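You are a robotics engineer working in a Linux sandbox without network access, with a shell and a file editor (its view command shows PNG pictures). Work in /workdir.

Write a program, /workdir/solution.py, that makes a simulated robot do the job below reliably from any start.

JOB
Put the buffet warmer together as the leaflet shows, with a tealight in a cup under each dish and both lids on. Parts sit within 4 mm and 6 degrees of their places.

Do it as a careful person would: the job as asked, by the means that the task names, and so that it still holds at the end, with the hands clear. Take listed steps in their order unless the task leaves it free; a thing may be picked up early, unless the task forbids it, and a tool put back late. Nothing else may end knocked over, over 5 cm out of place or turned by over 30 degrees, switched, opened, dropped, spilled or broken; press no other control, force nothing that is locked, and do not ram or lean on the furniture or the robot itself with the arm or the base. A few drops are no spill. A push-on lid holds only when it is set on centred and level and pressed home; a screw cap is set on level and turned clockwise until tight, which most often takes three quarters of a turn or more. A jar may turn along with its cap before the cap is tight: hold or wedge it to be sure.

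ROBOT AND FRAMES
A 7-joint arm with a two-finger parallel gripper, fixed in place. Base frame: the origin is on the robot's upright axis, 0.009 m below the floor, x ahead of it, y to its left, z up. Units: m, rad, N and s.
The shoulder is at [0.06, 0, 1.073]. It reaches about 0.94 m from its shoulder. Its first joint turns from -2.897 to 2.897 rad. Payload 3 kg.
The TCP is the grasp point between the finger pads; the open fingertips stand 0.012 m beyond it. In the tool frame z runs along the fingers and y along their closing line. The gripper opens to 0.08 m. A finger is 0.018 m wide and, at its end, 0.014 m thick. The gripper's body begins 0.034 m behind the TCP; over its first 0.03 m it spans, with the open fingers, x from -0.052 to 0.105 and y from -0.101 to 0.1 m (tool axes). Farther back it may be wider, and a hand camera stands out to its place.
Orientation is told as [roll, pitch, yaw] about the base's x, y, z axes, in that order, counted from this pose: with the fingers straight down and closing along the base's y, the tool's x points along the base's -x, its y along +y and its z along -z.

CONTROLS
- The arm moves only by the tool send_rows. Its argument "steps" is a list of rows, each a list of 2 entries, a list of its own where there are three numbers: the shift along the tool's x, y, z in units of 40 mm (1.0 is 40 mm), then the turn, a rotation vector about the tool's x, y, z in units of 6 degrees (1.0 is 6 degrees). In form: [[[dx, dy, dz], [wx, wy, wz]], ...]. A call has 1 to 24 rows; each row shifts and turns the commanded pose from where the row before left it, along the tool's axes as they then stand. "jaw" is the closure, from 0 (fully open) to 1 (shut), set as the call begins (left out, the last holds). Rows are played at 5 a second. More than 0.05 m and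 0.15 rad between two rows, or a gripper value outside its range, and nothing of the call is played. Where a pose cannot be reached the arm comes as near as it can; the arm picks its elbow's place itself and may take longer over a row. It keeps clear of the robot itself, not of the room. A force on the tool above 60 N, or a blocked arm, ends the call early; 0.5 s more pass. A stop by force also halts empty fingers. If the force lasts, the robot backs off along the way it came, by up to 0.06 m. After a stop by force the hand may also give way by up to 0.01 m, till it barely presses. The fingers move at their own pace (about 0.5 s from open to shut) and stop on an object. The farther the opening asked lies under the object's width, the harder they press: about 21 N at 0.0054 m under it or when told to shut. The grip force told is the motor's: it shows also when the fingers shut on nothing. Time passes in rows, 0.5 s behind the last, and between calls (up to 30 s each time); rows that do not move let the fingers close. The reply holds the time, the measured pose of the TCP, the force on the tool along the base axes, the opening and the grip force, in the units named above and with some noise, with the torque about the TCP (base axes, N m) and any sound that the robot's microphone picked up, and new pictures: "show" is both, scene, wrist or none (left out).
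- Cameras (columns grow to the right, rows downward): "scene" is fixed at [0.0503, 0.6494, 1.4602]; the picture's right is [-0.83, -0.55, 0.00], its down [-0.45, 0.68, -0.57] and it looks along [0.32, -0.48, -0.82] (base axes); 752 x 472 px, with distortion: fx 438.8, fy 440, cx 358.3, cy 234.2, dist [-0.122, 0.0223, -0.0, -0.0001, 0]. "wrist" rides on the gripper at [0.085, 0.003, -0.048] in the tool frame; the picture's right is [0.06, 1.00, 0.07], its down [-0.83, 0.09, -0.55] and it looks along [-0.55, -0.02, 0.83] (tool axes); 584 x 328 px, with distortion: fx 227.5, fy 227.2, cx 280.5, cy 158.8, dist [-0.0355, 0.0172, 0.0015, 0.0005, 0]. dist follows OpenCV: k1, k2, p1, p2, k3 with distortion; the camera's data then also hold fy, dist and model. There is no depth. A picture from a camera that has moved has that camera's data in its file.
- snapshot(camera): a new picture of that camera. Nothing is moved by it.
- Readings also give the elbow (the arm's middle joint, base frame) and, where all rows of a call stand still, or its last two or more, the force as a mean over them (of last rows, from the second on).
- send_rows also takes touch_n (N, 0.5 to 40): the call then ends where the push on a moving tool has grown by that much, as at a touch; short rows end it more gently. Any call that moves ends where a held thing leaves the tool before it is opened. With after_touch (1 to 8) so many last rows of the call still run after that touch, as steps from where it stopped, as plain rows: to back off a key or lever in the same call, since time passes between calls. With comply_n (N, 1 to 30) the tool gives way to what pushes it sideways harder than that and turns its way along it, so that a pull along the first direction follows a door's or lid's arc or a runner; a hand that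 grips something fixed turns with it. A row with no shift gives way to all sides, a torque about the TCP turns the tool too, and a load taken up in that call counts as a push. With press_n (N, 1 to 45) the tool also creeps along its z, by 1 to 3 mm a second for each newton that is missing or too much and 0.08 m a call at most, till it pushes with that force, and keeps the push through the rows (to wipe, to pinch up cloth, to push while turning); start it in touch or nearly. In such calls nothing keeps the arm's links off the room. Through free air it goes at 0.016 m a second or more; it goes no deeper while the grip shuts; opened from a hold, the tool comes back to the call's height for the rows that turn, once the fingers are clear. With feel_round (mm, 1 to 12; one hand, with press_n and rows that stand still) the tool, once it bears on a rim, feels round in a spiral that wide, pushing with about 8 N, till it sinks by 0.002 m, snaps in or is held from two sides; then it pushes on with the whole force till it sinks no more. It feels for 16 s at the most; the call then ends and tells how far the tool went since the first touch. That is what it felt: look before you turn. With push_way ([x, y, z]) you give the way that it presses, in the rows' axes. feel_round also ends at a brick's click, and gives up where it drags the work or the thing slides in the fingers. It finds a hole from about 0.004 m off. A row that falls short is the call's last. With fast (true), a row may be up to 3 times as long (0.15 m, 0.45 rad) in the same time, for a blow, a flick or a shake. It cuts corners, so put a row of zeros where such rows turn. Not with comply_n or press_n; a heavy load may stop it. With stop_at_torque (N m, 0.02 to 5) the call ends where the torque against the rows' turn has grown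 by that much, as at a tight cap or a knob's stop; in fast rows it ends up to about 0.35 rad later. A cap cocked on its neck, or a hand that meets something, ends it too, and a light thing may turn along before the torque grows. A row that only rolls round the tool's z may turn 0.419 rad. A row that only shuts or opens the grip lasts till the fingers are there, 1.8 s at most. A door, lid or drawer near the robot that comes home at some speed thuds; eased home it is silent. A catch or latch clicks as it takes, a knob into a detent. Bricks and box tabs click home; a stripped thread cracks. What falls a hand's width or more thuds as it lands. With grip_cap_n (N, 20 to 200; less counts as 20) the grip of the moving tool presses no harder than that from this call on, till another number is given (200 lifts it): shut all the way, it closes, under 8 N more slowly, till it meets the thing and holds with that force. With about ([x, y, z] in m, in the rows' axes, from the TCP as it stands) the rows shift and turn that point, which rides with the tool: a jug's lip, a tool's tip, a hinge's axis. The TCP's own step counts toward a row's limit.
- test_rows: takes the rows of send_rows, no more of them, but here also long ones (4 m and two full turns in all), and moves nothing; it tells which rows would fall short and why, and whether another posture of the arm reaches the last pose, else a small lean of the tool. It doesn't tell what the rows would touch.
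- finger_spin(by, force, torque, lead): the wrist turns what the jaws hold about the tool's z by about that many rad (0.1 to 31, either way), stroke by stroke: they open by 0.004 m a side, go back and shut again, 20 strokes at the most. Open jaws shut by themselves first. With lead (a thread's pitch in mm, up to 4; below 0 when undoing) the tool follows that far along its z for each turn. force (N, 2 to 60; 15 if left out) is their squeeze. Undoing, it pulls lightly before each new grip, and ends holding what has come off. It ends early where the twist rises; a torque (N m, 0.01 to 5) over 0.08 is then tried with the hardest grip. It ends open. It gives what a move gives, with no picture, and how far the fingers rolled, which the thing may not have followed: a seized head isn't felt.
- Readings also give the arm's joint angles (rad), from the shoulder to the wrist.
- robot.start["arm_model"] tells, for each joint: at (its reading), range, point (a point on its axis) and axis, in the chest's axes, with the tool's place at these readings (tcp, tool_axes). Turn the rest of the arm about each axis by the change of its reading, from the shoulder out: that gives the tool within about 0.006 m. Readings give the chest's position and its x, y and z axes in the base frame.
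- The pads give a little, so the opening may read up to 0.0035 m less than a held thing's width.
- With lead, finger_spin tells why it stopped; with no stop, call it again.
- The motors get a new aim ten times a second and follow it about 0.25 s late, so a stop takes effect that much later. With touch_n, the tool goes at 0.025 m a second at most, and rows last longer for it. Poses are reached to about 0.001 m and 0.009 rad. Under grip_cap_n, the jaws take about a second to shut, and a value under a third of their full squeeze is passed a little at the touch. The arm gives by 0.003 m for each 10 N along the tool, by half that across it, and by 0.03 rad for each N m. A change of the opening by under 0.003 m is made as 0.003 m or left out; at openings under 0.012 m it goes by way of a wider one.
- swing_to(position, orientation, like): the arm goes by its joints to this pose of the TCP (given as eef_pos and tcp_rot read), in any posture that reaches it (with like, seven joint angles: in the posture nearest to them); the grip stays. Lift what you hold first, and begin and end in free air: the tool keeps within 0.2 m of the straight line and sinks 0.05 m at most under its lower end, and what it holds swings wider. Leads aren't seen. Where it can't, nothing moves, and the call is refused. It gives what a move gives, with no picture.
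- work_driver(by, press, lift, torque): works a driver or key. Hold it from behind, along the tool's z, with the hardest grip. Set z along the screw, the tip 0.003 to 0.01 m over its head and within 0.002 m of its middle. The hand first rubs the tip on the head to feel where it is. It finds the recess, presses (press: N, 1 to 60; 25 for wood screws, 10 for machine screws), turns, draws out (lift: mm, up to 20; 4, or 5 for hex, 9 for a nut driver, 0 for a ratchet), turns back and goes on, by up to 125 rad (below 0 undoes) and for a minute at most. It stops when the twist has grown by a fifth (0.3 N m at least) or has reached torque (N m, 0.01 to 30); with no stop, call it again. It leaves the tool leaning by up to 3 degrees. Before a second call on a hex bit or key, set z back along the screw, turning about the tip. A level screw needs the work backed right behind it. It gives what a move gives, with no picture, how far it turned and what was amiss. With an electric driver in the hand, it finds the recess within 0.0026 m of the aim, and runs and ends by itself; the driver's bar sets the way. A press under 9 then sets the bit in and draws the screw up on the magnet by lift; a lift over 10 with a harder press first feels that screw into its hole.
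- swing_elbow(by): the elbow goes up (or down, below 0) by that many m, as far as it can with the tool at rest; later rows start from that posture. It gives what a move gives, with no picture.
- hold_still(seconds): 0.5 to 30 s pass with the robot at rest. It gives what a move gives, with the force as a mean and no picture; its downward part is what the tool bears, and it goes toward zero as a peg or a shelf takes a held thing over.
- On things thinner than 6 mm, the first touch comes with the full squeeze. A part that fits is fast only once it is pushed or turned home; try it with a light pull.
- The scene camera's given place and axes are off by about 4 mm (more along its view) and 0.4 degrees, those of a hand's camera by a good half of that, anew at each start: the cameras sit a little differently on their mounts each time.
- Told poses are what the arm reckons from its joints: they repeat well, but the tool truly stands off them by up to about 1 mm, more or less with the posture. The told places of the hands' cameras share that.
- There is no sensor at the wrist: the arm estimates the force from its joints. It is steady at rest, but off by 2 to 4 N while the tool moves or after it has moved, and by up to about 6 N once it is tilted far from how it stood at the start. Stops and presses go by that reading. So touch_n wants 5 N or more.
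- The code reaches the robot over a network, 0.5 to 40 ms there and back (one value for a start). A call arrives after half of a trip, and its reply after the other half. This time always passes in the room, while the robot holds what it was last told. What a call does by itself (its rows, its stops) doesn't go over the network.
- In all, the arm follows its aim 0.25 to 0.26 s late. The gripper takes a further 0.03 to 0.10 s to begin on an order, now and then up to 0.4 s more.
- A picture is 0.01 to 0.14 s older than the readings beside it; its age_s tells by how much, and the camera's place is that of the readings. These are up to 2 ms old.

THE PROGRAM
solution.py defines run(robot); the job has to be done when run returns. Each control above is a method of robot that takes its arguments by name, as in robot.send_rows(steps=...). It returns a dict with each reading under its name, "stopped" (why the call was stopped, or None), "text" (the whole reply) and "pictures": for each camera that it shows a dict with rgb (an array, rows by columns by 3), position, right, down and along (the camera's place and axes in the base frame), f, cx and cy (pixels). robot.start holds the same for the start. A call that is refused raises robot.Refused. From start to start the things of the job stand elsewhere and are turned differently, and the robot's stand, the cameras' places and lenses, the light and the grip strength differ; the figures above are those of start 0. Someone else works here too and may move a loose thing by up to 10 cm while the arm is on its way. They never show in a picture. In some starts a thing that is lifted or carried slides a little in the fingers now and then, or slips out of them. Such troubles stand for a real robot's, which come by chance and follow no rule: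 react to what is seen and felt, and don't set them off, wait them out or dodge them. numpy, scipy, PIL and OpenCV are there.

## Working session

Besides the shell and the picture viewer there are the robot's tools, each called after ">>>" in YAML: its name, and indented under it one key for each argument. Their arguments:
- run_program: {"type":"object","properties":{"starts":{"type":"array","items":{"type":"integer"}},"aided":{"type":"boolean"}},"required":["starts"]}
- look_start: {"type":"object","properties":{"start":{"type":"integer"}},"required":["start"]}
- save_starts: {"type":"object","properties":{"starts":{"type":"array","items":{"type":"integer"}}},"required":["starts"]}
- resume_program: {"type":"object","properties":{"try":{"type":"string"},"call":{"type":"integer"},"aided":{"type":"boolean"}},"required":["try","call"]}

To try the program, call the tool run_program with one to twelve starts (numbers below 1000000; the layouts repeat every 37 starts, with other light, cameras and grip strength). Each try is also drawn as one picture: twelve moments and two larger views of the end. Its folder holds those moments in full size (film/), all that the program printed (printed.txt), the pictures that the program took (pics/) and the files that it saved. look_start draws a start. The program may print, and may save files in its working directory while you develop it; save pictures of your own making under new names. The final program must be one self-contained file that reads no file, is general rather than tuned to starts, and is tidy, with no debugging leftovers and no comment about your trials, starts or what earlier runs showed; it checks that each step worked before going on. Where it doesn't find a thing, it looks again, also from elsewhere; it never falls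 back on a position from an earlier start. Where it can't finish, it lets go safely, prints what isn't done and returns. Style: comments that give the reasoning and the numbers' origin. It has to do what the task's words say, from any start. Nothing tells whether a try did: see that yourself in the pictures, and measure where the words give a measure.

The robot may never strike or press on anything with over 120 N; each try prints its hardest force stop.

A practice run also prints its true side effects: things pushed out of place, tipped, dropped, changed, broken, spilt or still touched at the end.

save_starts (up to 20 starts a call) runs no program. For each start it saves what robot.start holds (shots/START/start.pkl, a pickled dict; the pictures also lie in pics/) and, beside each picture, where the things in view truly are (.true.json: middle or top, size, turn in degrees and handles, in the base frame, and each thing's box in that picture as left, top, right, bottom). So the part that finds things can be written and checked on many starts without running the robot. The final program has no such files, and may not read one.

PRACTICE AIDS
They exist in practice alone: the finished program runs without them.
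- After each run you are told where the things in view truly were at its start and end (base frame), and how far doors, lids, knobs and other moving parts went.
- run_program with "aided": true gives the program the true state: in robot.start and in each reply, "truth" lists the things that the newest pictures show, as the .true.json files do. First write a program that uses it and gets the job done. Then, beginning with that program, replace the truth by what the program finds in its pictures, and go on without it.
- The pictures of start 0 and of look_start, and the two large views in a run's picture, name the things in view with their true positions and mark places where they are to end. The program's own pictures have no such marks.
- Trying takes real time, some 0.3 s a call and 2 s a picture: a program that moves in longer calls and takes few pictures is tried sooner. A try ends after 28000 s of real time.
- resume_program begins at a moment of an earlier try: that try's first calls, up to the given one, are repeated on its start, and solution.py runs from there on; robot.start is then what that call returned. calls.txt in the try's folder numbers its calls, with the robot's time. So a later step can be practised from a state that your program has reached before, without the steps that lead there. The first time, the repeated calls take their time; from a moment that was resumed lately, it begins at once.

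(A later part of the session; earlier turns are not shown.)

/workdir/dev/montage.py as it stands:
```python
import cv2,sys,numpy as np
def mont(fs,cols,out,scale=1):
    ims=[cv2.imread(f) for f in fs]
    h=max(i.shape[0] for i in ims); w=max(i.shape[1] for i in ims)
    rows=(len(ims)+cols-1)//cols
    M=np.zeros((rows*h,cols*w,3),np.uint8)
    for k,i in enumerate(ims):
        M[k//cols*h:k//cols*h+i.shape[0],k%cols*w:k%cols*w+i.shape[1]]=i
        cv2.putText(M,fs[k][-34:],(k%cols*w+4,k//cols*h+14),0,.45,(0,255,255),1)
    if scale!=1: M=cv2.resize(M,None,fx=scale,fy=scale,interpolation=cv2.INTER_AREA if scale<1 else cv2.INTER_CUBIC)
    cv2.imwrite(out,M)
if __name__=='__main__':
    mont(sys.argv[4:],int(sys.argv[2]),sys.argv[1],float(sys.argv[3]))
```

```bash
cd /workdir; ls runs/003_start6 runs/003_start6/pics | head -100; cut -c1-400 runs/003_start6/printed.txt | head -40; cat runs/003_start6/calls.txt | head; python3 -c "
import cv2
i=cv2.imread('runs/003_start6/pics/002_wrist.png'); cv2.imwrite('view/a.png',cv2.resize(i,None,fx=3,fy=3,interpolation=cv2.INTER_CUBIC))"
```

```text
runs/003_start6:
calls.txt
film
film.png
pics
printed.txt
solution.py

runs/003_start6/pics:
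000_scene.json
000_scene.png
000_wrist.json
000_wrist.png
001_scene.json
001_scene.png
001_wrist.json
001_wrist.png
002_scene.json
002_scene.png
002_wrist.json
002_wrist.png
005_wrist.json
005_wrist.png
006_wrist.json
006_wrist.png
008_wrist.json
008_wrist.png
009_wrist.json
009_wrist.png
012_wrist.json
012_wrist.png
013_wrist.json
013_wrist.png
015_wrist.json
015_wrist.png
016_wrist.json
016_wrist.png
019_wrist.json
019_wrist.png
020_wrist.json
020_wrist.png
021_wrist.json
021_wrist.png
022_wrist.json
022_wrist.png
025_wrist.json
025_wrist.png
026_wrist.json
026_wrist.png
027_wrist.json
027_wrist.png
028_wrist.json
028_wrist.png
031_wrist.json
031_wrist.png
033_wrist.json
033_wrist.png
034_wrist.json
034_wrist.png
035_wrist.json
035_wrist.png
038_wrist.json
038_wrist.png
039_wrist.json
039_wrist.png
041_wrist.json
041_wrist.png
042_wrist.json
042_wrist.png
[{'name': 'warmer base', 'centre': [0.49, 0.44, 0.755], 'size': [0.255, 0.128, 0.025], 'yaw': -41.0, 'tilt': 0, 'foot_top_z': [0.742, 0.768]}, {'name': 'top frame', 'centre': [0.346, 0.361, 0.757], 'size': [0.264, 0.132, 0.028], 'yaw': -40.0, 'tilt': 0, 'foot_top_z': [0.742, 0.771]}, {'name': 'side panel', 'centre': [0.614, 0.217, 0.801], 'size': [0.113, 0.003, 0.103], 'yaw': 114.0, 'tilt': 0, 'fo
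go [0.4703 0.4174 0.975 ] err [ 0.1 -0.4 -0.3] [-0.0018 -0.0003  0.0004] None [0.637, 0.209, 0.007, 2.133, -2.178, -0.093, 2.094] 2.9 [2.1, 1.2, 2.5]
clock: 2.9
eef_pos: [0.4704, 0.417, 0.9747]
tcp_rot: [-0.002, -0.749, 0.757]
contact_force: [2.1, 1.2, 2.5]
wrist_torque: [-0.04, 0.38, 0.23]
gripper_width: 0.0799
grasp_force: 0.0
joint angles: [0.637, 0.209, 0.007, 2.133, -2.178, -0.093, 2.094]
elbow: [0.1771, 0.087, 1.365]
joints allow a turn about the tool's z of: [0.175, -6.283]
chest position: [-0.0, 0.0001, 1.0731]
chest axes: [[1.0, 0.0, 0.0], [0.0, 1.0, 0.0], [0.0, 0.0, 1.0]]
go [0.5228 0.4777 0.915 ] err [ 0.2 -0.1  0.7] [ 0.0042 -0.0002 -0.0011] None [-0.096, 0.677, 0.883, 1.991, -2.51, 0.37, 2.075] 4.6 [0.0, -1.7, 3.0]
go [0.4703 0.4174 0.975 ] err [ 0.2  0.1 -0.5] [-0.0028 -0.0012  0.0029] None [-0.424, 0.387, 1.223, 2.236, -0.705, 0.564, 0.524] 6.6 [0.1, 1.8, 0.4]
go [0.4705 0.4175 0.9745] err [0.1 0.2 0. ] [0. 0. 0.] None [-0.424, 0.387, 1.222, 2.236, -0.707, 0.562, 0.525] 7.5 [0.1, 1.6, 0.5]
go [0.4823 0.4321 1.0123] err [-0.5  0.2  0.2] [ 0.0035  0.0036 -0.0039] None [-0.265, 0.522, 1.201, 1.908, -0.545, 1.094, 0.361] 8.8 [0.2, -0.7, -0.2]
go [0.5075 0.4579 0.8978] err [ 0.6 -0.4 -0.7] [-0.0056 -0.0029 -0.0029] None [-0.03, 0.757, 0.953, 1.815, -0.747, 0.979, 0.452] 10.3 [2.0, -1.6, 1.2]
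go [0.4316 0.3802 0.9055] err [-0.4 -0.6  0.1] [0.0014 0.0044 0.0069] None [-0.124, 0.318, 0.74, 2.34, -1.932, 0.058, 1.641] 12.2 [2.2, 1.0, 1.7]
go [0.5299 0.3848 0.9131] err [-0.4  0.   0.2] [ 0.0013 -0.0034  0.0002] None [-0.592, 1.192, 1.365, 1.944, -0.803, 0.991, -1.143] 15.4 [0.2, -0.1, -0.7]
go [0.5295 0.3848 0.97  ] err [ 1.  -0.3  0.2] [-0.0021 -0.0005 -0.0015] None [-0.621, 1.148, 1.463, 1.925, -0.744, 1.077, -1.127] 16.6 [0.5, -0.6, 1.4]
go [0.3392 0.3524 1.0143] err [-0.8  0.6 -0.4] [ 0.0016 -0.0012  0.0012] None [-1.054, 0.525, 2.005, 2.443, -0.567, 1.016, 0.431] 19.5 [0.0, 0.3, 1.0]
go [0.3615 0.3806 0.8998] err [-0.   0.1  0.4] [0.     0.     0.0012] None [-0.398, 0.37, 1.265, 2.417, -0.571, 0.693, 0.403] 20.8 [0.2, -0.4, 1.7]
go [0.2941 0.2955 0.9075] err [-0.5  0.  -0.1] [ 0.0018  0.0038 -0.005 ] None [-1.223, 0.527, 1.784, 2.838, -2.122, 0.305, 1.611] 23.1 [1.4, 0.4, 3.6]
go [0.3914 0.3102 0.9151] err [-27.2  -4.3  -2.8] [ 0.0337 -0.0032 -0.3821] None [-0.29, 0.489, 0.862, 2.155, -2.855, -0.572, 1.477] 25.5 [-0.7, -0.3, -0.1]
go [0.3642 0.3059 0.97  ] err [ -1.6   1.2 -49.3] [ 0.0043 -0.0058 -0.007 ] None [-0.307, 0.461, 0.881, 2.168, -2.831, -0.574, 1.468] 26.2 [-0.1, 1.2, 1.1]
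go [0.313  0.6507 1.0313] err [  41.9 -298.4  -97.8] [ 0.4716 -0.0429  0.6044] None [-0.035, 0.393, 0.742, 2.093, -2.843, -0.574, 1.73] 27.2 [1.0, -1.9, -0.5]
go [0.3293 0.6927 0.8882] err [  20.3 -294.    37.3] [ 0.4143 -0.0448  0.5185] None [0.314, 0.408, 0.504, 1.981, -2.876, -0.572, 1.967] 28.1 [1.1, 0.7, 0.7]
go [0.2953 0.6051 0.906 ] err [ 0.6  0.7 -0.3] [-0.0015 -0.0038 -0.0038] None [1.662, 0.684, -0.744, 1.766, -1.909, -0.469, 2.086] 30.2 [1.7, 0.9, 1.5]
go [0.3569 0.637  0.9113] err [-40.9 -21.7  -4.3] [ 0.0805  0.0167 -0.9324] None [0.99, 0.745, 0.045, 1.414, -2.59, -0.569, 2.075] 31.7 [0.0, 0.8, 0.5]
go [0.316  0.6153 0.97  ] err [ -1.   -1.7 -53.8] [0.0065 0.0049 0.0007] None [0.984, 0.724, 0.047, 1.426, -2.581, -0.576, 2.068] 32.5 [2.0, -0.5, 0.8]
go [0.1717 0.5282 1.0223] err [ 139.3   82.6 -103.9] [ 0.5736 -0.0622  0.2945] None [1.0, 0.703, 0.035, 1.452, -2.587, -0.567, 2.086] 33.2 [2.4, -1.9, 0.6]
go [0.1823 0.5781 0.8601] err [123.   30.3  56. ] [ 0.5613 -0.0615  0.2862] None [1.035, 0.695, -0.003, 1.471, -2.562, -0.565, 2.089] 33.9 [1.7, 0.1, 1.8]
go [0.1648 0.4957 0.8846] err [ 1.1  0.3 -0.7] [-0.0045 -0.0067  0.0006] None [0.531, 0.305, 0.665, 2.353, -2.225, 0.068, 1.958] 35.6 [0.9, 0.0, 0.1]
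go [0.2038 0.5271 0.8884] err [-0.8 -0.   0.5] [ 0.003   0.0074 -0.0044] None [-0.14, 1.194, 1.363, 2.182, -0.895, 0.878, -1.04] 39.5 [0.0, 0.1, 1.6]
go [0.203  0.5271 0.97  ] err [ 0.1 -0.2 -0.2] [-0.0008 -0.0019 -0.002 ] None [-0.204, 1.147, 1.538, 2.171, -0.787, 1.002, -1.023] 40.8 [0.2, 0.8, 0.5]
go [0.482  0.1944 1.0143] err [0.5 1.  0.3] [ 0.0031 -0.0019  0.0033] None [-1.384, 0.588, 1.89, 2.386, -0.646, 1.059, 0.482] 45.3 [-1.3, 1.1, 1.9]
go [0.5283 0.2157 0.8521] err [-0.4 -0.2 -0.2] [-0.0013  0.0027 -0.0017] None [-0.688, 0.625, 1.082, 2.285, -0.869, 0.742, 0.592] 47.0 [0.1, 0.1, 2.8]
go [0.4518 0.1805 0.8766] err [-0.2 -0.3 -0.1] [ 0.0039 -0.0026  0.001 ] None [-1.035, 0.318, 1.258, 2.587, -2.409, 0.183, 2.065] 48.9 [0.8, -1.4, 2.2]
1 2.9 s send_rows
2 4.6 s send_rows
3 6.6 s send_rows
4 7.5 s send_rows
5 8.8 s send_rows
6 10.3 s send_rows
7 12.2 s send_rows
8 15.4 s send_rows
9 16.6 s send_rows
10 19.5 s send_rows
```

View /workdir/view/a.png

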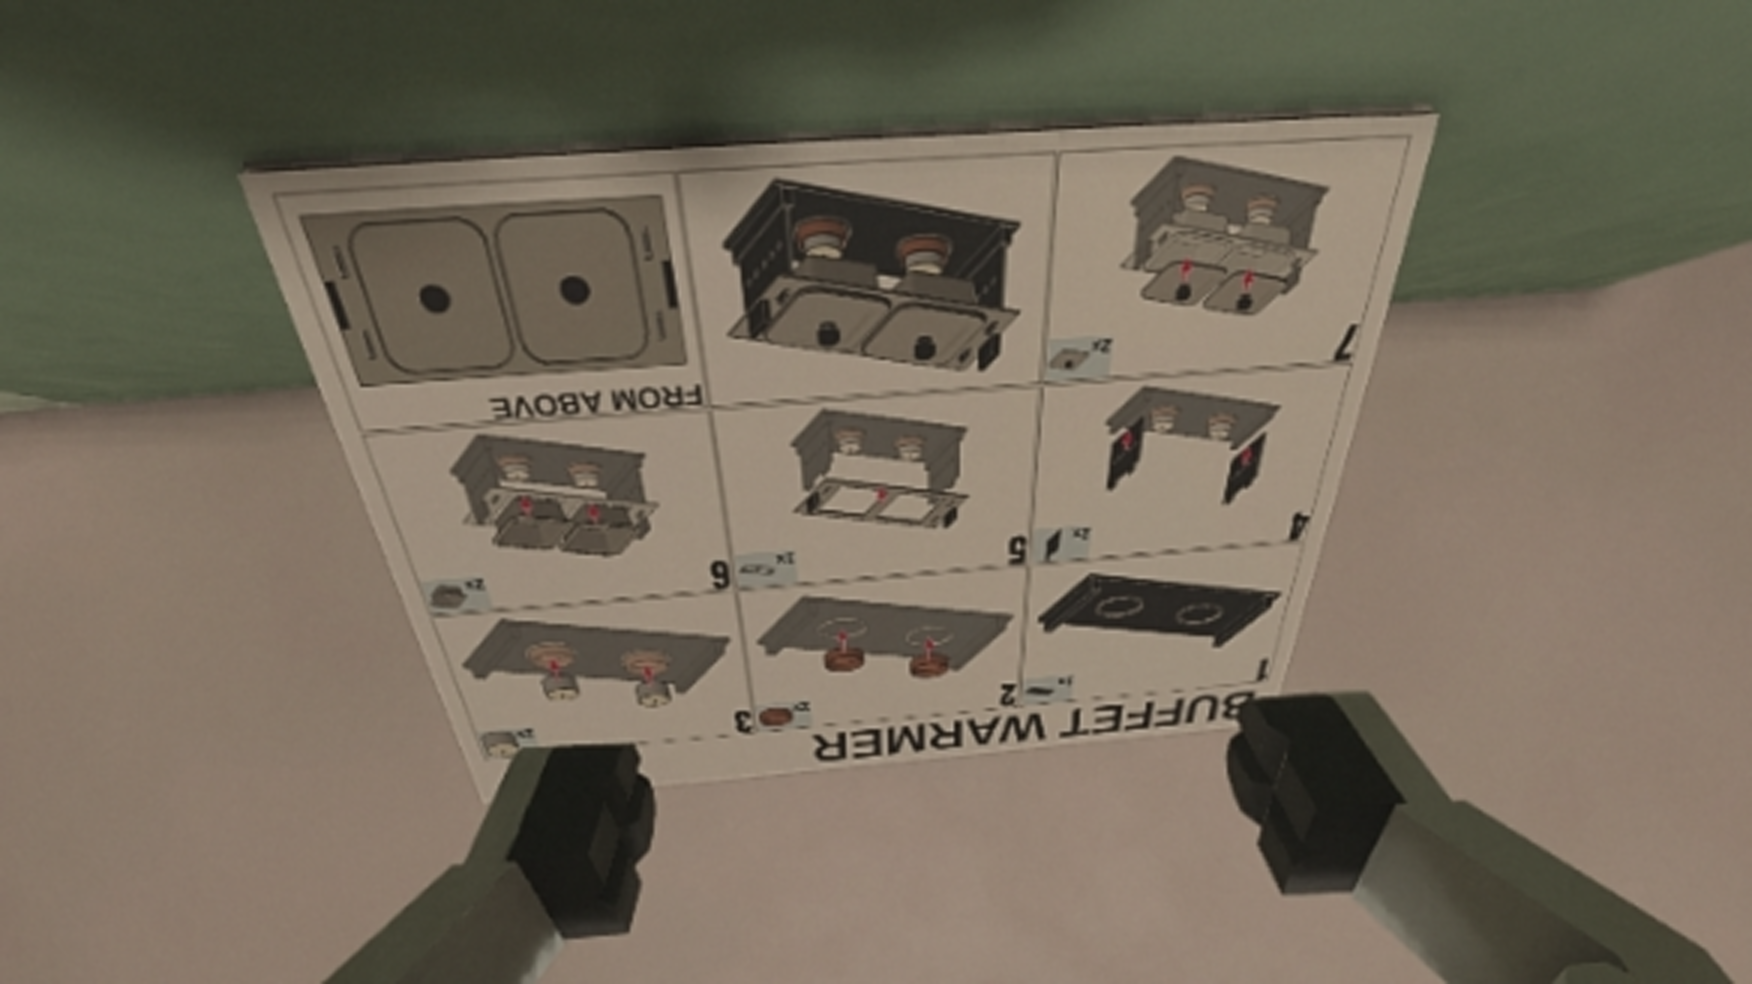

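```bash
cd /workdir; P=runs/003_start6/pics; python3 dev/montage.py view/a.png 2 1.7 $P/{005,006,008,009}_wrist.png; python3 dev/montage.py view/b.png 2 1.7 $P/{012,013,015,016}_wrist.png;  python3 dev/montage.py view/c.png 2 1.7 $P/{021,022,027,028}_wrist.png; python3 dev/montage.py view/d.png 2 1.7 $P/{033,034,035,039,041,042}_wrist.png
```

```text
(no output)
```

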